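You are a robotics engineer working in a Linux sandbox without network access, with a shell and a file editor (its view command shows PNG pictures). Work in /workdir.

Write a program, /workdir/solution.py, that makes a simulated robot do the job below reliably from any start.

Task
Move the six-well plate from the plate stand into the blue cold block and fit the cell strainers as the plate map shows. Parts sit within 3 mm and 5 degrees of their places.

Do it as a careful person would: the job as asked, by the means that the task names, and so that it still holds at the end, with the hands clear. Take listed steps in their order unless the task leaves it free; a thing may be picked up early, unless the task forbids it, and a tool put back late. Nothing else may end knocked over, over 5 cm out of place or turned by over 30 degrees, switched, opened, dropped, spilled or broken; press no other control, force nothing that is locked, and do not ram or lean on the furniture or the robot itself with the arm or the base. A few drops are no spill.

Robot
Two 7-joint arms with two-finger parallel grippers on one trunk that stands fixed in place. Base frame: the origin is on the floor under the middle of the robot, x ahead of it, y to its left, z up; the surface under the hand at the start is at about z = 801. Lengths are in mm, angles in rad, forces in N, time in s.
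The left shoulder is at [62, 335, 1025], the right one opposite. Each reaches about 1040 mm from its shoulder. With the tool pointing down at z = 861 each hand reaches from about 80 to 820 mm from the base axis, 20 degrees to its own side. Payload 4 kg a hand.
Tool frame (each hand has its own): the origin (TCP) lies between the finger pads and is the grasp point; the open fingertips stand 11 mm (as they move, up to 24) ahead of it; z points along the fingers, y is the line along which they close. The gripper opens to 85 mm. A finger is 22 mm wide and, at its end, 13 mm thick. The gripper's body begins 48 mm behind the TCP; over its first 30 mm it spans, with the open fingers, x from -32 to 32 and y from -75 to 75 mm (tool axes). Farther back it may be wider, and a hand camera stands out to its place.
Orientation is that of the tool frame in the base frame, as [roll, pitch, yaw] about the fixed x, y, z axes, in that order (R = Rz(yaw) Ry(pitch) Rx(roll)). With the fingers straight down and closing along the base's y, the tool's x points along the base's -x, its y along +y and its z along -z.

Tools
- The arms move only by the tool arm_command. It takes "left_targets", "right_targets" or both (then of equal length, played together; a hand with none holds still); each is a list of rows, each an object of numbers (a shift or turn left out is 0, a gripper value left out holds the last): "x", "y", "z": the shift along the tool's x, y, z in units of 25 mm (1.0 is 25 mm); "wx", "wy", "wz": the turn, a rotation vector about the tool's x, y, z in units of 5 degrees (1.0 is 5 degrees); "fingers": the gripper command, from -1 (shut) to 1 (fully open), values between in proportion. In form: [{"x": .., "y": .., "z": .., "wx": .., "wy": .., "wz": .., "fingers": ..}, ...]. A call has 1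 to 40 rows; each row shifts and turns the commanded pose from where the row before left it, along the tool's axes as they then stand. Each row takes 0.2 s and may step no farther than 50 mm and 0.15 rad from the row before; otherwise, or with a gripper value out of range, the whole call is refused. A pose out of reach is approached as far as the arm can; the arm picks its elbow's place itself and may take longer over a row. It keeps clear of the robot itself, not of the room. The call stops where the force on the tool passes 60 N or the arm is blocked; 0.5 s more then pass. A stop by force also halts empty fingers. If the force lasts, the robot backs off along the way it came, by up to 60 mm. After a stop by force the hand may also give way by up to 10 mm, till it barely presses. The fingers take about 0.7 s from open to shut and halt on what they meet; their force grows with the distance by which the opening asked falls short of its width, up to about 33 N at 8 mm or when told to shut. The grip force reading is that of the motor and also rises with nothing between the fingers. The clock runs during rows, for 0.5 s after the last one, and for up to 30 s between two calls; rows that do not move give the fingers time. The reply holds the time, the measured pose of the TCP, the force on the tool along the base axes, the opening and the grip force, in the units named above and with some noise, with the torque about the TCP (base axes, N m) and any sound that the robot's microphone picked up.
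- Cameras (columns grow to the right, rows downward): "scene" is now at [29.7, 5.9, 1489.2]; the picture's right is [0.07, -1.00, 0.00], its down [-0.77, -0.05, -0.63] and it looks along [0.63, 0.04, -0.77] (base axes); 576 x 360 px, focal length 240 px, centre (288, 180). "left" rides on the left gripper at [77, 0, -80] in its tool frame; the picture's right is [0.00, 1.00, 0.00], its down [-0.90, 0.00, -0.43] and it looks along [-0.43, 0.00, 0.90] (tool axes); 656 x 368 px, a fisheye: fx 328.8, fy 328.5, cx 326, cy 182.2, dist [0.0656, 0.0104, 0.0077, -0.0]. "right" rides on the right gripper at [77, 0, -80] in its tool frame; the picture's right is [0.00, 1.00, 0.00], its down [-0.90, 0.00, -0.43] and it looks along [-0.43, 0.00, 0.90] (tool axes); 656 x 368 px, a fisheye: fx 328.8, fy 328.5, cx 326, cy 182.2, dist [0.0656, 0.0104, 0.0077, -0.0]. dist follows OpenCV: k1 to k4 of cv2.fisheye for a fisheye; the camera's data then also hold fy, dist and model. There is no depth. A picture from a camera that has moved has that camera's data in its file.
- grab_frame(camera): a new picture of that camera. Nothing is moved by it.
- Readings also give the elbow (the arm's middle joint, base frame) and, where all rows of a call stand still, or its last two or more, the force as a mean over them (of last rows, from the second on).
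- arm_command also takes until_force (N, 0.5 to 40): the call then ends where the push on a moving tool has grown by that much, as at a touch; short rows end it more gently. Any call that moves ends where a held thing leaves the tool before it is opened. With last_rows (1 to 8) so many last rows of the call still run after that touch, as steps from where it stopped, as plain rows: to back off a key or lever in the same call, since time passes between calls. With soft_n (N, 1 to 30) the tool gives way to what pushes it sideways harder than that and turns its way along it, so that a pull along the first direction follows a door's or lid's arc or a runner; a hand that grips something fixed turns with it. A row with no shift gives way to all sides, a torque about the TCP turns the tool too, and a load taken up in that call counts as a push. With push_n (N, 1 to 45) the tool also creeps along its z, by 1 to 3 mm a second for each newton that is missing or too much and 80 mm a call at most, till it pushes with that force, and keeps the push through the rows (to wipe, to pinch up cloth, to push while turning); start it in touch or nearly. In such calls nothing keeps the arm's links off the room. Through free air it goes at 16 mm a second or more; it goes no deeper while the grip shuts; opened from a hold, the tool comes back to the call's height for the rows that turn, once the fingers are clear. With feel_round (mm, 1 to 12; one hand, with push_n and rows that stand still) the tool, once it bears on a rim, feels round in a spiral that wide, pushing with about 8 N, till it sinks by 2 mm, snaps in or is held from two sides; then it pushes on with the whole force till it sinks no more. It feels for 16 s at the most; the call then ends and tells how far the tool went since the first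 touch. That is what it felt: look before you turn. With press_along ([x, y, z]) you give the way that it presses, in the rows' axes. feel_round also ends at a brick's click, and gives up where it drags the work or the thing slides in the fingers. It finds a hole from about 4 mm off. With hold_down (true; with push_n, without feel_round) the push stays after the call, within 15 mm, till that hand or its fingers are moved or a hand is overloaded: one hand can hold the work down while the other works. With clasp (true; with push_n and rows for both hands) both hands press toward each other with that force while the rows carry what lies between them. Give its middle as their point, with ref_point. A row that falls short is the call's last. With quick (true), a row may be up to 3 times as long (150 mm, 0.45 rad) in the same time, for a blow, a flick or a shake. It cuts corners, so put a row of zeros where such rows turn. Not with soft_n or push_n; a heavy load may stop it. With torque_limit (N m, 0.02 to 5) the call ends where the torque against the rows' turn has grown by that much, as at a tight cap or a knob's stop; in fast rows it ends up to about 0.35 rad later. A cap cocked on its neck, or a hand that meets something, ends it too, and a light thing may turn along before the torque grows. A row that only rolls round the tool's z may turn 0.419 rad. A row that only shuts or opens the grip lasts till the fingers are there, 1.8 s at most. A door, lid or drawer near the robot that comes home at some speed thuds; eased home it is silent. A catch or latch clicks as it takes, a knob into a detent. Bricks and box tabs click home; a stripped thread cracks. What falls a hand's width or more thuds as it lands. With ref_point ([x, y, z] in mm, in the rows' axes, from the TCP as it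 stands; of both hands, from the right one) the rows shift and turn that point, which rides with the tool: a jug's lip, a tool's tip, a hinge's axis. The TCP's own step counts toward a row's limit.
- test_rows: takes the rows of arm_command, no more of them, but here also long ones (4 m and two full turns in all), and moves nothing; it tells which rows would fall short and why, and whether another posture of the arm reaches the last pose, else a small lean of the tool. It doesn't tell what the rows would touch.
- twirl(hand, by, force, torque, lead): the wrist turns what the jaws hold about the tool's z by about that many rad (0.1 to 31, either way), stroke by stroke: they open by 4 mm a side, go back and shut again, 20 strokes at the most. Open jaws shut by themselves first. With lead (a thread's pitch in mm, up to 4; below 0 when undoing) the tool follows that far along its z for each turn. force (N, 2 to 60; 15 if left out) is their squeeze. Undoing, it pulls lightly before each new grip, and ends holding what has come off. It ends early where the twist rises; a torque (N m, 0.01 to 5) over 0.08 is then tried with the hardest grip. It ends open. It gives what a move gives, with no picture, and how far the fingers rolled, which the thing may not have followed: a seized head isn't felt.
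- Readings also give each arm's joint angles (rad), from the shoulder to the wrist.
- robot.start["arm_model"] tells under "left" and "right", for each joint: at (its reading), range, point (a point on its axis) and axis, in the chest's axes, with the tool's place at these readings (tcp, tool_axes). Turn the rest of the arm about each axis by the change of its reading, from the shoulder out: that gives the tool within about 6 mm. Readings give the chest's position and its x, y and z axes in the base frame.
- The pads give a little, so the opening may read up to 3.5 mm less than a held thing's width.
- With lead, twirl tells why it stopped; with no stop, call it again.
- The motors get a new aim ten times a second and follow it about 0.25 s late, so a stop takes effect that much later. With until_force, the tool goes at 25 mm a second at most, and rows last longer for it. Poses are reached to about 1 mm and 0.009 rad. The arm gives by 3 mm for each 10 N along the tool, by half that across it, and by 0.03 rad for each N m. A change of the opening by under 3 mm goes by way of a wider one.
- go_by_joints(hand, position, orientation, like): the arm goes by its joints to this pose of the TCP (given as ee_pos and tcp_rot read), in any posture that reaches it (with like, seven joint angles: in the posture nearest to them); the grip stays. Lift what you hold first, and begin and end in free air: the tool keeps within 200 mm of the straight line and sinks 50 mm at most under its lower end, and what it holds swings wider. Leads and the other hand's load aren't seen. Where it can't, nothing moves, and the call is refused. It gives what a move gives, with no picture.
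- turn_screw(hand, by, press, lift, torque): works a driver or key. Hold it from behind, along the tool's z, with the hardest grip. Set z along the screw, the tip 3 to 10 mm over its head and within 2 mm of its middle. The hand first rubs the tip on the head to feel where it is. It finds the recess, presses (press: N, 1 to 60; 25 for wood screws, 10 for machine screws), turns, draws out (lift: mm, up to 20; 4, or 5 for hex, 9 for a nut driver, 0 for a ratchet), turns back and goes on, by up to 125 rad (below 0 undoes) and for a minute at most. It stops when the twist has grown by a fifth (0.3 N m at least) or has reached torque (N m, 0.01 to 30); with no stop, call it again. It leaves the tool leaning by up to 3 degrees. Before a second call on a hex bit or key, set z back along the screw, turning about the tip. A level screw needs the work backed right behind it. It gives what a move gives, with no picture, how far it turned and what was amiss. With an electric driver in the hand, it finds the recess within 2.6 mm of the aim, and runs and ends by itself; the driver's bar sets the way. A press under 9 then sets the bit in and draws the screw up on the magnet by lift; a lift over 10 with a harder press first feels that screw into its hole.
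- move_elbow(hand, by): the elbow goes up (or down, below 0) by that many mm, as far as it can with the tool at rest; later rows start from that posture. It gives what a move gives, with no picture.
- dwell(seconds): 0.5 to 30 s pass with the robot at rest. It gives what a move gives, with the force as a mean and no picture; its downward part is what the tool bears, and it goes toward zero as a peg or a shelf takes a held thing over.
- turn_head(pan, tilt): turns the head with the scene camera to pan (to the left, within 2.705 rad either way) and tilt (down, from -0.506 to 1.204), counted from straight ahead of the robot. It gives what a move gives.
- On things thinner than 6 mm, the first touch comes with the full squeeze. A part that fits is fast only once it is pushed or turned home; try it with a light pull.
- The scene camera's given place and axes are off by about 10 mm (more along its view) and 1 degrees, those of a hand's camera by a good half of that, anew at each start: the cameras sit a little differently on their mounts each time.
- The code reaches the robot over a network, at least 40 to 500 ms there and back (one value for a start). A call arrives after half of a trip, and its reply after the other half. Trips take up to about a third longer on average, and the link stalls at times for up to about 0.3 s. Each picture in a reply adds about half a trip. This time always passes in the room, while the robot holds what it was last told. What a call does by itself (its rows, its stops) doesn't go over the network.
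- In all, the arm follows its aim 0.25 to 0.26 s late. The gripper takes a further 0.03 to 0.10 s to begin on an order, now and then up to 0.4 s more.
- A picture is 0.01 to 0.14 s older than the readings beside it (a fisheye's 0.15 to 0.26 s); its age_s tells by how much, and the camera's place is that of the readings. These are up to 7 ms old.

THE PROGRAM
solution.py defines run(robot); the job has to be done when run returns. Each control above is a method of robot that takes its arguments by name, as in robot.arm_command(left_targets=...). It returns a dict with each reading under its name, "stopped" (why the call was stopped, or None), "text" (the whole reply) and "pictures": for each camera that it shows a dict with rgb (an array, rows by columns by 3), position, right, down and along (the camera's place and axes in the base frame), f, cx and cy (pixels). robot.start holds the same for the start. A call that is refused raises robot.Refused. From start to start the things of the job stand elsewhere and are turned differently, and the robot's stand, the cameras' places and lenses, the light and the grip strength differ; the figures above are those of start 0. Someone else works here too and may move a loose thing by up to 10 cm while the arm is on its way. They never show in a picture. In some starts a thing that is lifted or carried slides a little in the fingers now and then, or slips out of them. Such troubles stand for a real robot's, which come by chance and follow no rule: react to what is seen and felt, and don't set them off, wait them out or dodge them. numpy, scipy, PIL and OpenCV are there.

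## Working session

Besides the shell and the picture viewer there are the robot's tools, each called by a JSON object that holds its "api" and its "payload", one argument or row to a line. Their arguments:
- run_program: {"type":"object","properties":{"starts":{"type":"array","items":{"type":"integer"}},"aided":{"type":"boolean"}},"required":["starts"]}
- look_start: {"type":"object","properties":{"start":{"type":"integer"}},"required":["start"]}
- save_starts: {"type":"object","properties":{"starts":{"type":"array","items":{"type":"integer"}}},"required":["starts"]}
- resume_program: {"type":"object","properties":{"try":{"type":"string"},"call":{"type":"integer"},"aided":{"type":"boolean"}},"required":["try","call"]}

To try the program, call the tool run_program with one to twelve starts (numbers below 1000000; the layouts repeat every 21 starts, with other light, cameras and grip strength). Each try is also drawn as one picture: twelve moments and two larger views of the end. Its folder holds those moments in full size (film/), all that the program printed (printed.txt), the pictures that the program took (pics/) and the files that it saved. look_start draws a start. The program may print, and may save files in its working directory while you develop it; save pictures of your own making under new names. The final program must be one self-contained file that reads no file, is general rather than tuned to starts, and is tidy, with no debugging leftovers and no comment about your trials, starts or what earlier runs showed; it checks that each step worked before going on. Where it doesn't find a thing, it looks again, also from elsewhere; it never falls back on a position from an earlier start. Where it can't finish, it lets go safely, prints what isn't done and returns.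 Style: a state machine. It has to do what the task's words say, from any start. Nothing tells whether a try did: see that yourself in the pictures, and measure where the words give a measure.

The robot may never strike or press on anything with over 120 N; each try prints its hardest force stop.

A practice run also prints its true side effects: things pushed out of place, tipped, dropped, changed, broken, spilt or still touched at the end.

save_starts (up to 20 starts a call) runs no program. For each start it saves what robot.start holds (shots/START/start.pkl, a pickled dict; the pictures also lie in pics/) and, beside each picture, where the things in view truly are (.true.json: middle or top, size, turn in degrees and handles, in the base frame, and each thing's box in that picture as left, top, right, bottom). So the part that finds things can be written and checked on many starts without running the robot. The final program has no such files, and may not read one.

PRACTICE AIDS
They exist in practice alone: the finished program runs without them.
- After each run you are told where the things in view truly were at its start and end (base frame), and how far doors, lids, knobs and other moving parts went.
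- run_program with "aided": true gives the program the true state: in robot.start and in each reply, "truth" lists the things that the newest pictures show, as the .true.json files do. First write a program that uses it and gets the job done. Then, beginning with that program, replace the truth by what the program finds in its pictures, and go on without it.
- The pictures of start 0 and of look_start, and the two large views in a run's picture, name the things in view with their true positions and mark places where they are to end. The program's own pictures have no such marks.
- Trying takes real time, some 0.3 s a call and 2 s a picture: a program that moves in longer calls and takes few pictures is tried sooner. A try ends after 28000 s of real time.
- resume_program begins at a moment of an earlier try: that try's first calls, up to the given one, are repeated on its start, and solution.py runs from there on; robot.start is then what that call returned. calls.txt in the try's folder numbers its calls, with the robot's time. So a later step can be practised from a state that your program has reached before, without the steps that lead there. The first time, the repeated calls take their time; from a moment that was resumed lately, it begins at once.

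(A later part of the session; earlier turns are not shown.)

```bash
cd /workdir && wc -l src/*.py && cat src/f_job.py
```

```text
  100 src/a_geometry.py
  238 src/b_view.py
   96 src/c_things.py
  123 src/d_strainers.py
  209 src/e_arm.py
  535 src/f_job.py
 1301 total

# ----------------------------------------------------------------------------------------------------- the grips


# A strainer that is let go within this angle of standing or lying settles so.
SETTLES = 0.36


def plate_grip(plate, lean):
    """The tool's pose with its fingertips deep in the two outer wells of the near row."""
    depth = 15.0 - 11 * math.sin(lean)
    return plate @ tool_pose((7.5 * math.tan(lean) - WELL_PITCH / 2, 0, -depth), 0, lean) @ shift(z=-fingertip(55))


def tipping(pose, yaw):
    """How far a strainer is tipped toward yaw, and how far its axis points to the side of that."""
    ahead, aside, up = carry(turn(z=-yaw), pose[:3, 2])
    return math.atan2(ahead, up), abs(aside)


def facing(pose, yaw):
    """A strainer's pose, turned about its own axis to face yaw."""
    return level(spot(pose), yaw) @ turn(y=tipping(pose, yaw)[0])


def strainer_grip(pose, yaw, lean):
    """The tool's pose with its fingertips on the collar of a standing strainer, or on the middle of a fallen one."""
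    if tilt_of(pose) < SETTLES:
        return facing(pose, yaw) @ tool_pose((4, 0, 11 * abs(math.sin(lean)) - 9), 0, lean) @ shift(z=-fingertip(30))
    return tool_pose(middle_of(pose), yaw, lean) @ shift(z=3 - fingertip(30))


def righting(lean, tip):
    """For a strainer tipped by tip in fingers of this lean: the least tipping at which it can be left to settle,
    and the lean of the hand for that."""
    rests = (0, math.pi / 2, -math.pi / 2)
    wanted = [wrap(lean + tip - rest) for rest in rests]
    possible = np.clip(wanted, -0.3, 1.25)
    best = np.maximum(np.abs(wanted - possible), SETTLES).argmin()
    return rests[best], possible[best]


def strainer_obstacle(pose):
    return Obstacle(frame(middle_of(pose) + STRAINER_HEIGHT / 2 * UP), 0, 0,
                    STRAINER_RADIUS + 6 * math.sin(tilt_of(pose)))

# ------------------------------------------------------------------------------------------------------- the job


MOST_VISITS = 9
# In this order each well leaves the fingers room beside it.
FITTING_ORDER = [(-1, 1), (-1, -1), (-1, 0), (1, 0), (1, 1), (1, -1)]
STAND_BY = {'left': tool_pose((420, 300, 1150), 0, 0.3), 'right': tool_pose((420, -450, 1100), -0.3, 0.2)}
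WAY_ASIDE = {'left': [tool_pose((380, 200, 1130), 0, 0.2), tool_pose((300, 450, 1150), 0.3, 0.2)],
             'right': [STAND_BY['right']]}


class Job:
    """The state machine: each state is a method that does one step, checks it and returns the next state."""

    def __init__(self, robot):
        self.robot = robot
        self.left, self.right = Arm(robot, 'left'), Arm(robot, 'right')
        self.arm = self.left
        self.block = self.bench = self.map = self.plate = self.plate_view = None
        self.plate_seated = self.upset = False
        self.loose, self.fitted = [], {}
        self.well = self.colour = None
        self.visit = self.setbacks_in_hand = 0

    def run(self):
        state, visits = self.get_ready, Counter()
        while state is not None:
            visits[state, self.well] += 1
            self.visit = visits[state, self.well]
            if self.visit > MOST_VISITS:
                state = self.give_up
            print(state.__name__.replace('_', ' '))
            try:
                state = state()
            except (Setback, self.robot.Refused) as setback:
                print(setback)
                state = self.recover

    def use(self, arm):
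        """Only one arm is over the bench at a time."""
        if arm is not self.arm:
            self.arm.rise(max(0.0, BENCH_Z + 130 - self.arm.aim[2, 3]))
            self.arm.go(*WAY_ASIDE[self.arm.side])
            self.arm = arm
        return arm

    # Getting ready

    def get_ready(self):
        for arm in (self.right, self.left):
            arm.swing_to(STAND_BY[arm.side])
            first = self.robot.start['pictures'][arm.side] if self.visit == 1 else arm.picture()
            mount = find_mount([first, arm.picture()])
            dbg('mount', mount.support, m6(mount.pose))
            if mount.support < 0.7:
                raise Setback(f'the {arm.side} camera does not show its fingers clearly')
            arm.mount = mount.pose
        return self.find_block

    def scene_views(self):
        for pan in (0.0, -0.5, 0.5):
            self.robot.turn_head(pan=pan, tilt=0.9)
            picture = self.robot.grab_frame(camera='scene')['pictures']['scene']
            axes = np.column_stack([picture['right'], picture['down'], picture['along']])
            yield View(picture, frame(picture['position'], axes))

    def look_down(self, point, distance, yaw):
        return self.arm.look_at(point, distance, yaw if self.arm.hold is None else None)

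    def block_guesses(self):
        if self.block is not None:
            yield self.block
            yield block_in(self.look_down(spot(self.block), 340, yaw_of(self.block)), spot(self.block), 200)
        for view in self.scene_views():
            yield block_in(view, (480, 0), 400)

    def locate_block(self):
        """Finds the block with the working arm's camera and returns a view from right above it."""
        for guess in self.block_guesses():
            for _ in range(3):
                if guess is None:
                    break
                view = self.look_down(spot(guess), 200, yaw_of(guess))
                aimed, guess = guess, block_in(view, spot(guess), 130)
                if guess is not None and apart(guess, aimed) < 30:
                    block = fit_block(view, guess)
                    dbg('block', block)
                    if block.support > 0.6:
                        self.block = level(spot(block.pose), wrap(yaw_of(block.pose), math.pi))
                        return view
                    break
        raise Setback('the cold block is not to be seen')

    def find_block(self):
        self.locate_block()
        self.bench = self.block
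        return self.read_map

    def read_map(self):
        yaw = yaw_of(self.bench)
        for x, y in ((20, 130), (20, -130), (120, 200), (-40, 260), (120, 0)):
            first = map_in(self.look_down(carry(self.bench, (x, y, 0)), 320, yaw), yaw)
            second = first and map_in(self.look_down(spot(first.pose), 240, yaw), yaw)
            if second and second.colours == first.colours:
                self.map = second
                print(', '.join(f'{well_name(well)} {colour}' for well, colour in self.map.colours.items()))
                return self.find_plate
        raise Setback('the plate map is not to be read')

    # The plate

    def look_at_plate(self, point, distance, yaw):
        """From above, but aslant at what lies far off, so that the hand stays clear of the stand and the machine."""
        far = carry(inverse(self.bench), point)[0] > 230
        return self.left.look_at(point, distance, yaw, distance / 450 + 0.32 if far else 0.4)

    def plates_on_stand(self):
        top = BENCH_Z + STAND_HEIGHT + PLATE_HEIGHT
        for yaw in (0.2, -0.3, 0.7):
            self.left.travel(tool_pose((420, 280, top + 110), 0.2, 0.9), OPEN)
            self.left.go(tool_pose((470, 300, top + 130), yaw, 1.15))
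            middle = carry(level((470, 300, top), yaw), (280, 0, 0))
            yield plate_in(self.left.look(), middle, 260, (0, -12, 12), yaw_of(self.bench))

    def plates_on_bench(self):
        """Looks first below where the plate was last known, then all along its way."""
        places = [carry(self.bench, (x, y, 0)) for x, y in ((200, 120), (0, 0), (380, 150), (20, 220), (150, -120))]
        if self.plate is not None:
            places.insert(0, spot(self.plate))
        for x, y, _ in places:
            middle = np.array([x, y, BENCH_Z + PLATE_HEIGHT])
            view = self.look_at_plate(middle, 330, yaw_of(self.bench))
            view = view.without(carry(self.map.pose, grid((-30, 30), (-50, 50), [0])))
            yield plate_in(view, middle, 170, (0, 16, 32, 48), yaw_of(self.bench))

    def find_plate(self):
        """Searches until a second look confirms what was seen."""
        self.use(self.left)
        searches = [self.plates_on_stand(), self.plates_on_bench()]
        if self.plate is not None and carry(inverse(self.bench), spot(self.plate))[0] < 430:
            searches.reverse()
        for guess in itertools.chain(*searches):
            if guess is not None:
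                self.plate_view = self.look_at_plate(spot(guess), 330, yaw_of(guess))
                plate = plate_in(self.plate_view, spot(guess), 110, (0, -8, 8), yaw_of(self.bench))
                if plate is not None:
                    self.plate = plate
                    return self.take_plate
        raise Setback('the plate is not to be seen')

    def reachable_plate_grip(self):
        for lean in np.arange(0.1, 0.8, 0.02):
            if self.left.reaches(shift(z=23) @ plate_grip(self.plate, lean)):
                return plate_grip(self.plate, lean)
        raise Setback('the plate is out of reach')

    def take_plate(self):
        arm = self.left
        views = [self.plate_view, self.look_at_plate(spot(self.plate), 240, yaw_of(self.plate))]
        for close in (False, True):
            plate = fit_plate(views, self.plate, (3, 3, 5, 0.04, 0.04, 0.04), (6, 4, 3, 2, 1.5))
            latest = fit_plate(views[-1:], plate.pose, np.full(6, FIXED), (2,))
            dbg('plate', plate, latest.support)
            if latest.support < 0.4:
                raise Setback('the plate is no longer where it was')
            self.plate = plate.pose
            grip = self.reachable_plate_grip()
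            arm.go(shift(z=22) @ grip, width=66)
            if not close:
                views.append(arm.look())
        if arm.lower(grip, 6) > 3:
            raise Setback('the fingers did not get into the wells')
        self.grasp(self.plate, 47, 57)
        return self.carry_plate

    def grasp(self, thing, narrowest, widest):
        arm, opening = self.arm, self.arm.width
        hold = inverse(arm.pose) @ thing
        arm.grip(0)
        dbg('width', arm.width)
        if not narrowest < arm.width < widest:
            arm.release(opening)
            raise Setback('the fingers missed')
        arm.hold, self.setbacks_in_hand = hold, 0

    def check_plate_hold(self, view):
        """Measures how the plate sits in the fingers now."""
        arm = self.left
        expected, spread = arm.pose @ arm.hold, (2, 1, 2, 0.03, 0.06, 0.02)
        plate = fit_plate([view], expected, spread, (8, 4, 2, 1.5))
        if plate.support < 0.6:
            plate = best_of(fit_plate([view], expected @ shift(z=z) @ turn(y=tilt), spread, (8, 4, 2, 1.5))
                            for z in (0, -5) for tilt in span(0.14, 0.07))
        dbg('plate in hand', plate.support, e6(plate.pose, expected), arm.width)
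        if arm.width < 40 or plate.support < 0.45:
            raise Setback('the plate is not in the fingers as it should be')
        arm.hold = inverse(arm.pose) @ plate.pose

    def seat_pose(self, above):
        return self.block @ shift(z=PLATE_HEIGHT + above) @ inverse(self.left.hold)

    def carry_plate(self):
        """Lifts the plate off, and draws it back from the stand before it goes down to the block."""
        arm = self.left
        arm.rise(20, step=8)
        self.check_plate_hold(arm.look())
        ahead, _, above = carry(inverse(self.bench), spot(arm.pose @ arm.hold))
        back = frame(self.bench[:3, 0] * -np.clip(ahead - 230, 0, 130) + UP * max(0.0, PLATE_HEIGHT + 70 - above))
        arm.go(back @ arm.aim, self.seat_pose(70))
        return self.seat_plate

    def seat_plate(self):
        arm = self.left
        self.check_plate_hold(self.locate_block())
        arm.go(self.seat_pose(50), self.seat_pose(18))
        view = arm.look()
        self.check_plate_hold(view)
        block = fit_block(view, self.block)
        dbg('block', block, e6(block.pose, self.block))
        if block.support < 0.4 or apart(block.pose, self.block) > 3.5:
            raise Setback('the cold block is no longer where it was')
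        arm.go(self.seat_pose(11))
        if arm.lower(self.seat_pose(0), 5, beyond=3) > 3:
            raise Setback('the plate did not go down between the guides')
        arm.release(66)
        arm.rise(45)
        return self.check_plate

    def seated_plate(self, view):
        """Tells whether the plate sits in the block, and if so notes its pose."""
        seat = self.block @ shift(z=PLATE_HEIGHT)
        plate = fit_plate([view], seat, (2, 2, 2, 0.02, 0.02, 0.02), (6, 3, 2, 1.5))
        off = inverse(seat) @ plate.pose
        dbg('seated plate', plate.support, e6(plate.pose, seat))
        self.plate_seated = plate.support > 0.45 and np.linalg.norm(spot(off)) < 2.7 and tilt_of(off) < 0.035
        self.plate = level(spot(plate.pose), yaw_of(plate.pose)) if self.plate_seated else seat
        return self.plate_seated

    def check_plate(self):
        return self.inspect_wells if self.seated_plate(self.locate_block()) else self.find_plate

    # The strainers

    def well_pose(self, well):
        return self.plate @ frame(well_offset(well) + STRAINER_PROUD * UP)

    def on_block(self, pose):
        return (np.abs(carry(inverse(self.block), middle_of(pose))[:2]) < BLOCK_HALF).all()

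    def sits_in(self, well, strainer):
        off = inverse(self.well_pose(well)) @ strainer.pose
        return (strainer.colour == self.map.colours[well] and apart(off, frame()) < 3 and abs(off[2, 3]) < 6
                and tilt_of(off) < math.radians(5))

    def inspect_wells(self):
        """Checks every well against the map and picks the next one to fill; strainers astray on the plate go first."""
        self.use(self.right).untwist()
        view = self.locate_block()
        if not self.seated_plate(view):
            if self.fitted:
                raise Setback('the plate does not sit in the block')
            return self.find_plate
        found = {well: strainer_in_well(view, self.well_pose(well)) for well in WELLS}
        self.fitted = {well: strainer for well, strainer in found.items() if strainer and self.sits_in(well, strainer)}
        unfilled = [well for well in FITTING_ORDER if well not in self.fitted]
        if not unfilled:
            return self.finish
        astray = [found[well] for well in unfilled if found[well]]
        if self.upset and not astray:
            astray = self.fallen_on_plate(view, unfilled)
        self.loose = astray + [strainer for strainer in self.loose if not self.on_block(strainer.pose)]
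        suited = [well for well in unfilled if astray and self.map.colours[well] == astray[0].colour]
        self.well = (suited + unfilled)[0]
        self.colour = astray[0].colour if astray else self.map.colours[self.well]
        return self.take_strainer if self.wanted() else self.find_strainers

    def fallen_on_plate(self, view, wells):
        view = view.without(*(body_of(strainer.pose) for strainer in self.fitted.values()))
        middles = [middle_of(self.well_pose(well)) + z * UP for well in wells for z in (8, 18)]
        found = strainer_near(view, self.colour, middles, 18, may_lie=True)
        return [Strainer(self.colour, found.pose)] if found.support > 0.62 else []

    def wanted(self):
        return [strainer for strainer in self.loose if strainer.colour == self.colour]

    def note_strainers(self, view):
        """Replaces what is known of the loose strainers in this view by what it shows."""
        block = grid((-54, 54), (-76, 76), (-BLOCK_HEIGHT, 0))
        load = grid((-40, 40), (-60, 60), (PLATE_HEIGHT + STRAINER_PROUD,))
        view = view.without(carry(self.block, np.vstack([block, load])))
        seen = []
        for blob in blobs(view, BENCH_Z + 16):
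            if 18 < blob.diameter < 60 and (blob.solidity < 0.9 or math.dist(blob.middle, spot(self.map.pose)) > 60):
                found = strainer_near(view, blob.colour, [blob.middle], 12, may_lie=self.upset)
                if found.support > 0.5 and all(apart(found.pose, other.pose) > 20 for other in seen):
                    seen.append(Strainer(blob.colour, found.pose))
        hidden = [strainer for strainer in self.loose if not view.shows(view.project(body_of(strainer.pose))).all()
                  and all(apart(strainer.pose, other.pose) > 20 for other in seen)]
        self.loose = seen + hidden

    def find_strainers(self):
        places = [(40, -170), (40, 40), (40, -360), (150, -170), (-70, -170), (150, 80), (-70, 80), (150, -380)]
        for x, y in np.roll(places, 1 - self.visit, axis=0):
            self.note_strainers(self.look_down(carry(self.bench, (x, y, 0)), 330, yaw_of(self.bench)))
            if self.wanted():
                return self.take_strainer
        raise Setback(f'no loose {self.colour} strainer is to be seen')

    def obstacles(self, besides=None):
        strainers = [strainer.pose for strainer in self.loose + list(self.fitted.values())]
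        return [*(strainer_obstacle(pose) for pose in strainers if besides is None or apart(pose, besides) > 10),
                Obstacle(self.block @ shift(z=8), *BLOCK_HALF, 0), Obstacle(self.plate, *PLATE_HALF, 0),
                Obstacle(self.map.pose @ shift(7, 0, 16), 48, 72, 0)]

    def choose_grip(self, pose):
        """The heading, lean and opening that leave the fingers room round a strainer, and let them right it."""
        arm, obstacles, options = self.right, self.obstacles(pose), []
        bearing = arm.bearing(spot(pose))
        along = wrap(math.atan2(pose[1, 2], pose[0, 2]) - bearing, math.pi)
        for swing in (along, *span(math.pi / 2, math.pi / 12)):
            yaw = bearing + swing
            tip, aside = tipping(pose, yaw)
            least_leans = {}
            for lean in sorted(np.arange(-0.39, 1.25, 0.03), key=abs):
                if aside < 0.15 and arm.reaches(shift(z=55) @ strainer_grip(pose, yaw, lean)):
                    least_leans.setdefault(righting(lean, tip)[0], lean)
            for (rest, lean), width in itertools.product(least_leans.items(), (48, 38)):
                room = clearance(strainer_grip(pose, yaw, lean), width, obstacles)
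                if room > 0.5:
                    merit = min(room, 7) - abs(swing) - 6 * abs(lean) + width / 8 - 20 * abs(rest)
                    options.append((merit, yaw, lean, width))
        if not options:
            raise Setback('there is no room to take the strainer')
        dbg('grip', np.array(max(options)))
        return max(options)[1:]

    def take_strainer(self):
        arm = self.right
        target = min(self.wanted(), key=lambda strainer: apart(strainer.pose, self.block)).pose
        side = (0, 0.4, -0.4)[(self.visit - 1) % 3]
        above = arm.look_at(middle_of(target), 200, arm.bearing(spot(target)) + side, 0.5)
        self.note_strainers(above)
        near = [strainer.pose for strainer in self.wanted() if apart(strainer.pose, target) < 30]
        if not near:
            return self.take_strainer if self.wanted() else self.find_strainers
        target = near[0]
        yaw, lean, width = self.choose_grip(target)
        hover = strainer_grip(target, yaw, lean)
        arm.go(shift(z=55) @ hover, shift(z=22) @ hover, width=width)
        guesses, tipped = ([target, flipped(target)], 0.05) if self.upset else ([target], FIXED)
        if self.on_block(target):
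            tipped = 0.05
        found = fit_strainer([above, arm.look()], self.colour, guesses, square(3), (3, 3, 3, tipped, tipped, FIXED))
        dbg('strainer', found, e6(found.pose, target))
        if found.support < 0.58:
            arm.rise(40)
            return self.inspect_wells if self.on_block(target) else self.take_strainer
        grip = strainer_grip(found.pose, yaw, lean)
        if arm.lower(grip, 4) > 3:
            raise Setback('the fingers met something above the strainer')
        self.loose = [strainer for strainer in self.loose if apart(strainer.pose, target) > 10]
        self.grasp(facing(found.pose, yaw), 26, 35)
        arm.hold[1, 3] = 0
        fits_next = tilt_of(target) < SETTLES and self.colour == self.map.colours[self.well]
        return self.seat_strainer if fits_next else self.put_down

    def check_strainer_hold(self, view):
        """Measures how the strainer sits in the fingers now; returns the view without it and the fitted ones."""
        arm = self.right
        expected, spread = arm.pose @ arm.hold, (3, 1, 3, 0.02, 0.1, FIXED)
        between_pads = arm.pose[:3, [0, 2, 1]].T
        views = [view.without(*(body_of(pose) for colour, pose in self.fitted.values() if colour == self.colour))]
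        found = fit_strainer(views, self.colour, [expected], square(2) @ between_pads, spread)
        if found.support < 0.68:
            guesses = [expected @ turn(y=tilt) for tilt in span(0.6, 0.1)]
            found = best_of([found, fit_strainer(views, self.colour, guesses, square(12) @ between_pads, spread)])
        dbg('strainer in hand', found.support, e6(found.pose, expected), arm.width)
        if arm.width < 20 or found.support < 0.5:
            raise Setback('the strainer is not in the fingers as it should be')
        arm.hold = inverse(arm.pose) @ found.pose
        return view.without(body_of(found.pose), *(body_of(self.well_pose(well)) for well in self.fitted))

    def fitting_pose(self, yaw, above):
        return level(spot(self.well_pose(self.well)) + above * UP, yaw) @ inverse(self.right.hold)

    def choose_fitting_yaw(self):
        neighbours = [Obstacle(self.well_pose(well), 0, 0, STRAINER_RADIUS + 1) for well in self.fitted]

        def merit(swing):
            tool = self.fitting_pose(yaw_of(self.plate) + swing, 0)
            return min(clearance(tool, 37, neighbours), 5) - abs(swing) / 2 - 100 * (not self.right.reaches(tool))

        return yaw_of(self.plate) + max(span(math.pi / 2, math.pi / 24), key=merit)

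    def seat_strainer(self):
        arm = self.right
        yaw = self.choose_fitting_yaw()
        hover = self.fitting_pose(yaw, 40)
        arm.travel(hover, floor=hover[2, 3])
        for above in (24, 17.5):
            view = self.check_strainer_hold(arm.look())
            plate = fit_plate([view], self.plate, (2, 2, 0.7, 0.003, 0.003, 0.015), (6, 3, 2, 1.5))
            dbg('plate', plate.support, e6(plate.pose, self.plate))
            if plate.support < 0.45:
                return self.follow_block
            self.plate = level(spot(plate.pose), yaw_of(plate.pose))
            arm.go(self.fitting_pose(yaw, above))
        seat = self.fitting_pose(yaw, 0)
        if arm.lower(seat, 3, beyond=3) > 7:
            arm.feel_round()
            dbg('felt', spot(arm.pose) - spot(seat), arm.reading['stopped'])
        if arm.over(seat) > 7:
            raise Setback('the strainer did not go into its well')
        arm.release(37)
        arm.rise(45)
        return self.inspect_wells

    def follow_block(self):
        self.right.rise(30)
        if not self.seated_plate(self.check_strainer_hold(self.locate_block())):
            raise Setback('the plate does not sit in the block')
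        return self.seat_strainer

    # Setbacks and the end

    def recover(self):
        """Gets clear, and goes on from what the hand still holds."""
        arm = self.arm
        arm.rest()
        self.upset = self.upset or arm is self.right
        if arm.hold is not None and arm.width < 20:
            if arm is self.left:
                self.plate = arm.pose @ arm.hold
            arm.hold = None
        arm.play([shift(z=30) @ arm.aim], 15)
        arm.untwist()
        if arm.hold is not None:
            self.setbacks_in_hand += 1
            if self.setbacks_in_hand > 3:
                return self.put_down
            return self.carry_plate if arm is self.left else self.seat_strainer
        if self.map is None:
            return self.get_ready
        return self.find_plate if arm is self.left else self.inspect_wells

    def free_place(self):
        """The tool's pose to leave the held strainer on a free spot behind the block, as upright as it goes."""
        arm, obstacles, options = self.right, self.obstacles(), []
        _, lean = righting(0, tipping(tool_pose((0, 0, 0), 0, 0) @ arm.hold, 0)[0])
        for x, y, swing in grid((120, 160, 200), (-70, -20, 30), span(math.pi / 2, math.pi / 8)):
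            middle = carry(self.bench, (x, y, STRAINER_RADIUS + 2 - BLOCK_HEIGHT))
            attitude = tool_pose((0, 0, 0), arm.bearing(middle) + swing, lean)
            tool = frame(middle - middle_of(attitude @ arm.hold)) @ attitude
            if arm.reaches(shift(z=60) @ tool):
                options.append((min(clearance(tool, 48, obstacles, floor=0), 30) - 5 * abs(swing), tool))
        if not options:
            raise Setback('there is no free spot within reach')
        return max(options, key=lambda option: option[0])[1]

    def put_down(self):
        """Sets what the hand holds down by feel: the plate on the block, a strainer on the bench."""
        arm = self.arm
        place = self.seat_pose(0) if arm is self.left else self.free_place()
        arm.travel(shift(z=25) @ place, floor=BENCH_Z + 110)
        arm.lower(place, 3, beyond=6)
        if arm is self.right:
            self.loose.append(Strainer(self.colour, arm.pose @ arm.hold))
        arm.release(arm.width + 14)
        arm.rise(60)
        return self.check_plate if arm is self.left else self.inspect_wells

    def finish(self):
        self.right.rise(80)
        print('The plate sits in the cold block, with its strainers as the map shows.')

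    def give_up(self):
        try:
            if self.arm.hold is not None:
                self.put_down()
        except (Setback, self.robot.Refused) as setback:
            print(setback)
            self.arm.let_go()
        undone = [] if self.plate_seated else ['the plate is not known to sit in the cold block']
        undone += [f'well {well_name(well)} lacks its strainer' for well in WELLS if well not in self.fitted]
        print('Not done: ' + '; '.join(undone) + '.')


def run(robot):
    Job(robot).run()
```

```bash
cd /workdir && cat src/e_arm.py && cat dev/build.sh dev/hooks.py
```

```text
# ------------------------------------------------------------------------------------------------------ the arms


class Setback(Exception):
    """A step did not work out; the job goes on from a fresh look."""


WRIST_LENGTH = 309.5
# How near to the shoulder's upright axis, and how far from the shoulder, the wrist may be.
FULL_REACH = (235.0, 720.0)
EASY_REACH = (260.0, 700.0)
TRAVEL_Z = BENCH_Z + 95
OPEN = 85.0

Obstacle = namedtuple('Obstacle', 'pose half_x half_y radius')


def tool_pose(position, yaw, lean):
    """Fingers down, with the camera on the side of yaw and the fingers leaning toward that side."""
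    return level(position, yaw) @ turn(y=-lean) @ turn(x=math.pi)


def heading(tool):
    return math.atan2(tool[0, 1], -tool[1, 1])


def between(start, end, step):
    """Evenly spaced tool poses up to end. The heading never turns through the side of the robot."""
    swing = heading(end) - heading(start)
    rest = Rotation.from_matrix((inverse(turn(z=swing) @ start) @ end)[:3, :3]).as_rotvec()
    way = spot(end) - spot(start)
    count = max(1, math.ceil(np.linalg.norm(way) / step), math.ceil((abs(swing) + np.linalg.norm(rest)) / 0.13))
    return [frame(spot(start) + part * way, (turn(z=part * swing) @ start @ turn(*part * rest))[:3, :3])
            for part in np.arange(1, count + 1) / count]


def row_between(start, end):
    change = inverse(start) @ end
    numbers = np.concatenate([spot(change) / 25, Rotation.from_matrix(change[:3, :3]).as_rotvec() / math.radians(5)])
    return dict(zip(('x', 'y', 'z', 'wx', 'wy', 'wz'), map(float, numbers)))


def clearance(tool, width, obstacles, floor=BENCH_Z):
    """How far the hand at this pose and opening stays from the obstacles, each of which ends at its pose's level."""
    sides = width / 2 + np.array([0, 6.5, 13])
    points = carry(tool, np.vstack([
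        grid(span(11, 5.5), [*sides, *-sides], fingertip(width) - np.arange(0, 45, 5)),
        grid(span(32, 16), span(75, 15), (-48, -78)),
        grid(span(48, 16), span(48, 16), (-110, -150)),
        grid((60, 80, 100), span(24, 12), (-62, -100))]))
    gaps = [points[:, 2].min() - floor]
    for pose, half_x, half_y, radius in obstacles:
        local = carry(inverse(pose), points)
        beside = np.linalg.norm(np.maximum(np.abs(local[:, :2]) - (half_x, half_y), 0), axis=1) - radius
        gaps.append(np.maximum(beside, local[:, 2]).min())
    return min(gaps)


class Arm:
    """One arm with its gripper and camera. It keeps the commanded pose, from which each row steps on."""

    def __init__(self, robot, side):
        self.robot, self.side, self.reading = robot, side, robot.start
        self.shoulder = np.array([62.0, 335.0 if side == 'left' else -335.0, 1025.0])
        self.aim = self.pose
        self.mount = NOMINAL_MOUNT
        self.hold = None

    @property
    def pose(self):
        rotation = Rotation.from_euler('xyz', self.reading[self.side + '_tcp_rot']).as_matrix()
        return frame(self.reading[self.side + '_ee_pos'], rotation)

    @property
    def width(self):
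        return self.reading[self.side + '_width']

    def bearing(self, point):
        return math.atan2(point[1] - self.shoulder[1], point[0] - self.shoulder[0])

    def wrist_offset(self, tool):
        return carry(tool, (0, 0, -WRIST_LENGTH)) - self.shoulder

    def reaches(self, tool):
        offset = self.wrist_offset(tool)
        return math.hypot(*offset[:2]) >= FULL_REACH[0] and np.linalg.norm(offset) <= FULL_REACH[1]

    def brought_in(self, tool, reach=FULL_REACH):
        """The pose, shifted on its level just so far that the arm reaches it."""
        offset = self.wrist_offset(tool)
        out = math.hypot(*offset[:2])
        allowed = np.clip(out, reach[0], math.sqrt(max(reach[1] ** 2 - offset[2] ** 2, reach[0] ** 2)))
        return shift(*offset[:2] * (allowed / out - 1)) @ tool

    def command(self, rows, **options):
        self.reading = self.robot.arm_command(**{self.side + '_targets': rows}, **options)

    def play(self, poses, step, width=None, **options):
        """Runs through the poses on straight lines; tells why it stopped early, or None."""
        path = [self.aim]
        for pose in poses:
            path += between(path[-1], pose, step)
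        rows = [row_between(*pair) for pair in zip(path, path[1:])]
        if width is not None:
            rows[0]['fingers'] = 2 * width / OPEN - 1
        for first in range(0, len(rows), 40):
            self.command(rows[first:first + 40], **options)
            if self.reading['stopped']:
                break
        error = inverse(path[-1]) @ self.pose
        arrived = np.linalg.norm(spot(error)) < 3.5 and Rotation.from_matrix(error[:3, :3]).magnitude() < 0.025
        self.aim = path[-1] if arrived and not self.reading['stopped'] else self.pose
        return self.reading['stopped']

    def go(self, *poses, width=None, step=None):
        step = step or (45 if self.hold is None else 28)
        stopped = self.play(poses, step, width)
        if not stopped and 3.5 < math.dist(spot(self.pose), spot(poses[-1])) < 30:
            stopped = self.play(poses[-1:], step)
        if stopped:
            raise Setback(f'the {self.side} arm was stopped: {stopped}')
        if math.dist(spot(self.pose), spot(poses[-1])) > 12:
            raise Setback(f'the {self.side} arm fell short')

    def travel(self, pose, width=None, floor=TRAVEL_Z):
        """Goes up, across at no less than floor, and down."""
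        ways = [shift(z=floor - end[2, 3]) @ end for end in (self.aim, pose) if end[2, 3] < floor - 1]
        self.go(*ways, pose, width=width)

    def rise(self, by, step=None):
        self.go(self.brought_in(shift(z=by) @ self.aim), step=step)

    def rest(self):
        self.reading = self.robot.dwell(seconds=0.5)

    def over(self, pose):
        return self.pose[2, 3] - pose[2, 3]

    def lower(self, pose, force, beyond=0.0):
        """Feels its way down to a pose right below, going on after a mere brush; tells how high it stays over it."""
        for _ in range(3):
            error = spot(pose) - spot(self.pose)
            above = shift(*error[:2]) @ self.aim
            self.play([above, shift(z=error[2] - beyond) @ above], 5, until_force=force)
            dbg('lower', self.side, error, spot(self.pose) - spot(pose))
            if not 3 < self.over(pose) < -error[2] - 1:
                break
        return self.over(pose)

    def feel_round(self):
        """Lets what it holds slide off the rim on which it bears, and down into the hole."""
        self.command([{'z': 0.0}], push_n=4, feel_round=3, press_along=(-self.aim[2, :3]).tolist())
        self.aim = self.pose

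    def grip(self, width):
        self.command([{'fingers': 2 * width / OPEN - 1}])

    def release(self, width):
        self.hold = None
        self.grip(width)

    def let_go(self):
        """Sets what it holds down on whatever is below, and draws back."""
        self.play([shift(z=BENCH_Z - self.aim[2, 3]) @ self.aim], 5, until_force=3)
        self.release(min(self.width + 14, OPEN))
        self.play([shift(z=60) @ self.aim], 20)

    def swing_to(self, pose):
        """Goes by its joints, into the posture with the elbow up and the upper arm not twisted."""
        bearing = self.bearing(carry(pose, (0, 0, -WRIST_LENGTH)))
        orientation = Rotation.from_matrix(pose[:3, :3]).as_euler('xyz').tolist()
        self.reading = self.robot.go_by_joints(hand=self.side, position=spot(pose).tolist(), orientation=orientation,
                                               like=[bearing, 0.2, 0, 1.6, 0, 1.2, heading(pose) - bearing])
        self.aim = self.pose

    def untwist(self):
        """Takes out the twist that builds up in the arm over many moves."""
        angles = self.reading[self.side + '_joint angles']
        if abs(angles[2]) > 0.9 or abs(angles[4]) > 1.5:
            high = spot(self.aim) + max(0.0, BENCH_Z + 200 - self.aim[2, 3]) * UP
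            upright = self.brought_in(tool_pose(high, heading(self.aim), 0.1), EASY_REACH)
            self.play([upright], 28)
            dbg('untwist', np.array(self.reading[self.side + '_joint angles']))
            self.swing_to(upright)
            dbg('untwisted', np.array(self.reading[self.side + '_joint angles']))

    def picture(self):
        self.rest()
        return self.robot.grab_frame(camera=self.side)['pictures'][self.side]

    def look(self):
        picture = self.picture()
        return hand_view(picture, self.pose, self.mount, self.width)

    def look_at(self, point, distance, yaw=None, lean=0.3):
        """Looks at a point from this distance, leaning less where the arm would be cramped.

        Without a yaw the hand keeps its attitude, as for a held thing.
        """
        attitudes = ([frame(rotation=self.aim[:3, :3])] if yaw is None
                     else [tool_pose((0, 0, 0), yaw, each) for each in np.arange(lean, -0.1, -0.05)])
        for attitude in attitudes:
            pose = frame(point - carry(attitude @ self.mount @ turn(x=0.14), (0, 0, distance))) @ attitude
            if math.hypot(*self.wrist_offset(pose)[:2]) > EASY_REACH[0]:
                break
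        self.travel(self.brought_in(pose, EASY_REACH), width=OPEN if self.hold is None else None)
        return self.look()

#!/bin/bash
cd /workdir
if [ "$1" = final ]; then cat src/[a-z]_*.py | python dev/strip.py > solution.py; else cat src/[a-z]_*.py dev/hooks.py > solution.py; fi
python -m py_compile solution.py && rm -rf __pycache__ && wc -l solution.py


# ---- development hooks
import builtins, time
_LOG = open('log.txt', 'a', buffering=1)
np.set_printoptions(suppress=True, precision=2, linewidth=250)
def _f(x):
    if isinstance(x, Fit): return f'Fit({_f(x.pose)} s={x.support:.2f})'
    if isinstance(x, Blob): return f'{x.colour} {x.middle[:2].round()} d={x.diameter:.0f} sol={x.solidity:.2f}'
    if isinstance(x, np.ndarray) and x.shape == (4, 4): return f'{spot(x).round(1)} yaw {math.degrees(yaw_of(x)):.1f} tilt {math.degrees(tilt_of(x)):.1f}'
    if isinstance(x, (float, np.floating)): return f'{x:.2f}'
    if isinstance(x, (list, tuple)): return '(' + ', '.join(map(_f, x)) + ')'
    return str(x)
def dbg(*a): _LOG.write('    ' + ' '.join(map(_f, a)) + '\n')
def print(*a): _LOG.write(f'[{_N[0]}] ' + ' '.join(map(str, a)) + '\n')
def e6(p, t):
    d = inverse(t) @ p; return np.r_[spot(d), np.degrees(Rotation.from_matrix(d[:3, :3]).as_rotvec())].round(1)
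def m6(m): return e6(m, NOMINAL_MOUNT)
_N = [0]
class _Spy:
    def __init__(s, r): s._r = r; s.start = r.start; s.Refused = r.Refused; s.seen = None; s.last = r.start
    def __getattr__(s, name):
        def call(**k):
            out = getattr(s._r, name)(**k); _N[0] += 1
            if 't' in out: s.last = out
            odd = [x for x in out if 'reach' in x or 'sound' in x or 'heard' in x]
            if odd or (out.get('stopped') and 'until_force' not in k): dbg('!!', _N[0], name, out.get('stopped'), [(x, out[x]) for x in odd])
            if name == 'grab_frame':
                import pickle
                pickle.dump(dict(out, state={a: b for a, b in s.last.items() if a != 'pictures'}), open(f'p{_N[0]:03d}.pkl', 'wb'))
                dbg('pic', _N[0], k['camera'], 't', s.last['t'])
            return out
        return call
_run = run
def run(robot):
    t = time.process_time()
    try: _run(_Spy(robot))
    finally: dbg('cpu', time.process_time() - t)
```

```bash
cd /workdir && cat src/a_geometry.py src/b_view.py
```

```text
"""Moves the six-well plate from its stand into the cold block and fits the cell strainers as the plate map shows.

The left hand carries the plate and the right hand the strainers. Each thing is found by fitting its outline to
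pictures, and is looked at again just before it is taken or set down. Lengths are in mm and angles in rad; a pose is
a 4 x 4 matrix in the base frame.
"""
import copy
import itertools
import math
from collections import Counter, namedtuple

import cv2
import numpy as np
from scipy.optimize import least_squares
from scipy.spatial.transform import Rotation

# ---------------------------------------------------------------------------------------------------- dimensions

BENCH_Z = 800.0
UP = np.array([0.0, 0.0, 1.0])
HUES = {'blue': 219.0, 'yellow': 48.0, 'purple': 280.0}

# The origin of each part is the middle of its top; x runs along its short side, away from the robot.
BLOCK_HALF = (52.0, 74.0)
BLOCK_HEIGHT = 15.0
PLATE_HALF = (42.2, 63.4)
PLATE_HEIGHT = 20.3
STAND_HEIGHT = 248.0
WELL_PITCH = 39.1
STRAINER_RADIUS = 15.5
STRAINER_HEIGHT = 29.0
STRAINER_PROUD = 11.7

# ------------------------------------------------------------------------------------------------------ geometry


def frame(position=(0, 0, 0), rotation=np.eye(3)):
    pose = np.eye(4)
    pose[:3, :3], pose[:3, 3] = rotation, position
    return pose


def shift(x=0.0, y=0.0, z=0.0):
    return frame((x, y, z))


def turn(x=0.0, y=0.0, z=0.0):
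    return frame(rotation=Rotation.from_rotvec([x, y, z]).as_matrix())


def level(position, yaw):
    return frame(position) @ turn(z=yaw)


def inverse(pose):
    return np.linalg.inv(pose)


def carry(pose, points):
    return np.asarray(points, float) @ pose[:3, :3].T + pose[:3, 3]


def spot(pose):
    return pose[:3, 3]


def yaw_of(pose):
    return math.atan2(pose[1, 0], pose[0, 0])


def tilt_of(pose):
    return math.acos(np.clip(pose[2, 2], -1, 1))


def wrap(angle, period=2 * math.pi):
    return (angle + period / 2) % period - period / 2


def apart(a, b):
    """The level distance between two poses."""
    return float(np.linalg.norm(a[:2, 3] - b[:2, 3]))


def grid(*axes):
    return np.array(list(itertools.product(*axes)), float)


def span(half, step):
    count = round(half / step)
    return step * np.arange(-count, count + 1)


def square(half, step=1.0):
    """Level offsets of up to half either way."""
    return grid(span(half, step), span(half, step), [0])


def circle(count):
    return np.arange(count) * 2 * math.pi / count


# ------------------------------------------------------------------------------------------------------ pictures


def sample(image, pixels):
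    pixels = np.asarray(pixels, np.float32)
    rows = pixels.reshape(len(pixels), -1, 2)
    values = cv2.remap(image, rows, None, cv2.INTER_CUBIC, borderMode=cv2.BORDER_REPLICATE)
    return values.reshape(pixels.shape[:-1])


def blur(image, sigma):
    return cv2.GaussianBlur(image, (0, 0), sigma)


class View:
    """A picture, balanced so that the bench is about 1 in each colour, with its camera's pose and lens."""

    def __init__(self, picture, pose):
        self.pose = pose
        self.focal = np.array([picture['f'], picture.get('fy', picture['f'])], float)
        self.centre = np.array([picture['cx'], picture['cy']], float)
        self.fisheye = picture['dist'] if picture.get('model') == 'fisheye' else None
        rgb = np.asarray(picture['rgb'], np.float32)
        high, low = rgb.max(2), rgb.min(2)
        neutral = (high - low < 0.3 * high) & (high >= np.percentile(high, 40)) & (high < 250)
        rgb = rgb / (np.median(rgb[neutral], axis=0) if neutral.sum() > 500 else np.float32(220))
        self.grey = rgb.mean(2)
        self.hue, saturation, self.value = cv2.split(cv2.cvtColor(rgb, cv2.COLOR_RGB2HSV))
        self.chroma = saturation * self.value
        self.clear = np.zeros(self.grey.shape, np.uint8)
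        self.clear[3:-3, 3:-3] = 1

    def _bend(self, angle):
        return 1 + sum(k * angle ** (2 * n + 2) for n, k in enumerate(self.fisheye))

    def project(self, points):
        local = (np.asarray(points, float) - spot(self.pose)) @ self.pose[:3, :3]
        if self.fisheye is None:
            scale = 1 / np.maximum(local[..., 2], 1.0)
        else:
            radius = np.maximum(np.hypot(local[..., 0], local[..., 1]), 1e-9)
            angle = np.arctan2(radius, local[..., 2])
            scale = angle * self._bend(angle) / radius
        return np.clip(local[..., :2] * scale[..., None] * self.focal + self.centre, -5000, 5000)

    def on_plane(self, pixels, z):
        """Where the rays through these pixels meet the level z."""
        flat = (np.asarray(pixels, float) - self.centre) / self.focal
        if self.fisheye is not None:
            angle = radius = np.maximum(np.linalg.norm(flat, axis=-1, keepdims=True), 1e-9)
            for _ in range(12):
                angle = radius / self._bend(angle)
            flat = flat * np.tan(angle) / radius
        rays = flat @ self.pose[:3, :2].T + self.pose[:3, 2]
        return spot(self.pose) + rays * (z - self.pose[2, 3]) / np.minimum(rays[..., 2:], -1e-3)

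    def shows(self, pixels):
        column, row = np.moveaxis(np.rint(pixels).astype(int), -1, 0)
        height, width = self.clear.shape
        return self.clear[np.clip(row, 0, height - 1), np.clip(column, 0, width - 1)] > 0

    def without(self, *bodies):
        """The view less the parts that these convex bodies, each given by its corners, cover."""
        view = copy.copy(self)
        view.clear = self.clear.copy()
        for corners in bodies:
            cv2.fillConvexPoly(view.clear, cv2.convexHull(np.rint(self.project(corners)).astype(np.int32)), 0)
        return view

    def tint(self, colour):
        """How strongly each pixel has this colour."""
        near = np.clip(2 - np.abs(wrap(self.hue - HUES[colour], 360)) / 18, 0, 1)
        return (self.chroma * near / (0.35 + 0.65 * self.value)).astype(np.float32)

    def plan(self, image, middle, half, step):
        """The image as seen from above on the level of middle (x by rows, y by columns), and those points."""
        offsets = span(half, step)
        points = np.stack(np.broadcast_arrays(offsets[:, None], offsets[None, :], 0.0), -1) + middle
        pixels = self.project(points)
        return sample(image, pixels) * self.shows(pixels), points


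def steps(image, sigma=0.8):
    """A response to edges at which the image rises along the given normals."""
    down, right = np.gradient(blur(image, sigma))
    return lambda pixels, normals: sample(right, pixels) * normals[..., 0] + sample(down, pixels) * normals[..., 1]


def thin_lines(view):
    return blur(view.grey, 0.7) - blur(view.grey, 2.5)


def ridges(image):
    """A response to the bright lines of an image of thin lines."""
    return lambda pixels, normals: sample(image, pixels)

# ---------------------------------------------------------------------------------------------- fitting outlines


# An outline has a row for each of its points: the point, its tangent and the way in which the image rises there.
Fit = namedtuple('Fit', 'pose support')
FIXED = 1e-4


def line(start, end, rise, count):
    along = np.subtract(end, start) / math.dist(start, end)
    return np.array([[point, along, rise] for point in np.linspace(start, end, count)])


def arc(radius, z, angles, outward=1, middle=(0, 0)):
    out = np.column_stack([np.cos(angles), np.sin(angles), np.zeros(len(angles))])
    return np.stack([radius * out + (*middle, z), np.cross(UP, out), outward * out], 1)


def rectangle(half_x, half_y, z, part=0.85, count=14):
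    sides = []
    for s in (1, -1):
        sides.append(line((s * half_x, -part * half_y, z), (s * half_x, part * half_y, z), (-s, 0, 0), count))
        sides.append(line((-part * half_x, s * half_y, z), (part * half_x, s * half_y, z), (0, -s, 0), count))
    return np.vstack(sides)


def trace(view, outline, pose):
    """The outline's pixels and its normals in the picture."""
    points = outline[:, 0]
    pixels, ahead, aside = (view.project(carry(pose, points + 0.3 * way)) for way in (0, outline[:, 1], outline[:, 2]))
    normals = (ahead - pixels)[:, ::-1] * (1, -1)
    normals /= np.linalg.norm(normals, axis=1, keepdims=True) + 1e-9
    return pixels, normals * np.where(((aside - pixels) * normals).sum(1) < 0, -1, 1)[:, None]


def outline_for(view, shape, pose):
    return shape(carry(inverse(pose), spot(view.pose)))


def search(view, response, shape, poses, offsets, strong):
    """Shifts each pose by the offset at which its outline shows best; gives the best pose first."""
    found = []
    for pose in poses:
        outline = outline_for(view, shape, pose)
        _, normals = trace(view, outline, pose)
        pixels = view.project(carry(pose, outline[:, :1]) + offsets)
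        scores = (np.tanh(response(pixels, normals[:, None]) / strong) * view.shows(pixels)).mean(0)
        found.append(Fit(frame(offsets[scores.argmax()]) @ pose, scores.max()))
    return [each.pose for each in sorted(found, key=lambda each: -each.support)]


def best_of(fits):
    return max(fits, key=lambda each: each.support)


def marks(view, response, outline, pose, reach, floor):
    """For the outline's points in view: the points, their normals and the strongest edge within reach of each."""
    pixels, normals = trace(view, outline, pose)
    offsets = span(reach, 0.25)
    profiles = response(pixels[:, None] + normals[:, None] * offsets[:, None], normals[:, None])
    peak = profiles.argmax(1)
    shown = view.shows(pixels)
    found = shown & (peak > 0) & (peak < len(offsets) - 1) & (profiles.max(1) > floor)
    return outline[found, 0], normals[found], (pixels + normals * offsets[peak, None])[found], shown.sum()


def fit(looks, shape, guess, spread, reaches, floor):
    """Fits a shape to pairs of view and response. Spread says how far the guess may be off along and about its axes.

    The support is the share of the points in view that end on an edge.
    """
    def moved(change):
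        change = change * spread
        return guess @ frame(change[:3]) @ turn(*change[3:])

    def misses(change, found):
        pose = moved(change)
        return np.concatenate([((view.project(carry(pose, points)) - edges) * normals).sum(1)
                               for (view, _), (points, normals, edges, _) in zip(looks, found)])

    def costs(change, found):
        scaled = misses(change, found) / 0.5
        return np.concatenate([np.sign(scaled) * np.sqrt(np.log1p(scaled ** 2)), change])

    change = np.zeros(6)
    for reach in reaches:
        pose = moved(change)
        found = [marks(view, response, outline_for(view, shape, pose), pose, reach, floor) for view, response in looks]
        change = least_squares(costs, change, args=(found,), max_nfev=25).x
    in_view = max(sum(shown for *_, shown in found), 0.3 * len(looks) * len(outline_for(looks[0][0], shape, guess)))
    return Fit(moved(change), float((np.abs(misses(change, found)) < 1.0).sum() / in_view))

# ---------------------------------------------------------------------------------------------- the hand cameras


def finger_edges():
    """Edges of the fully open fingers in the tool frame."""
    y = 42.6
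    edges = np.vstack([
        line((11, y + 2, 7.34), (11, y + 6, 7.34), (0, 0, 1), 4),
        line((7, y, 10.76), (-6, y, 10.76), (0, 0, 1), 8),
        line((-11, y, 3), (-11, y, -17), (-1, 0, 0), 10),
        line((11, y + 6.49, 6), (11, y + 6.49, 2.5), (0, 1, 0), 3),
        line((11, y + 1.41, 4), (11, y + 1.41, -24), (0, 1, 0), 8),
        line((11, y + 6.49, -6), (11, y + 6.49, -24), (0, -1, 0), 6),
        line((11, y + 2.5, -26.74), (11, y + 6, -26.74), (0, 0, 1), 3)])
    return np.vstack([edges, edges * (1, -1, 1)])


NOMINAL_MOUNT = shift(77, 0, -80) @ turn(y=-math.radians(25.5)) @ turn(z=math.pi / 2)


def find_mount(pictures):
    """The camera's pose in the tool frame, from pictures of the fully open fingers."""
    views = [View(picture, np.eye(4)) for picture in pictures]
    edges = finger_edges() @ NOMINAL_MOUNT[:3, :3]
    edges[:, 0] += spot(inverse(NOMINAL_MOUNT))
    mean = np.mean([np.sqrt(view.grey) for view in views], axis=0)
    guess = search(views[0], steps(mean, 1.5), lambda eye: edges,
                   [shift(z=z) @ turn(z=roll) for z in span(26, 2) for roll in span(0.016, 0.016)],
                   square(12, 0.6), 0.02)[0]
    found = fit([(view, steps(view.grey)) for view in views], lambda eye: edges, guess,
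                (5, 5, 5, 0.02, 0.02, 0.02), (4, 3, 2, 2), 0.008)
    return Fit(NOMINAL_MOUNT @ inverse(found.pose), found.support)


def fingertip(width):
    """How far the fingertips stand ahead of the TCP at this opening."""
    return math.sqrt(57.15 ** 2 - (width / 2 - 5) ** 2) - 32.1


def hand_view(picture, tool, mount, width):
    view = View(picture, tool @ mount)
    tip = fingertip(width)
    for side in (1, -1):
        pad = grid((-11.5, 11.5), side * (width / 2 + np.array([0, 8])), (tip, tip - 40))
        links = grid((-14, 14), side * (width / 2 + np.array([4, 40])), (tip - 34, tip - 55))
        back = grid((-8, 8), side * (width / 2 + np.array([4, 15])), (tip - 4, tip - 40))
        view = view.without(*(carry(tool, body) for body in (pad, links, back)))
    return view
```

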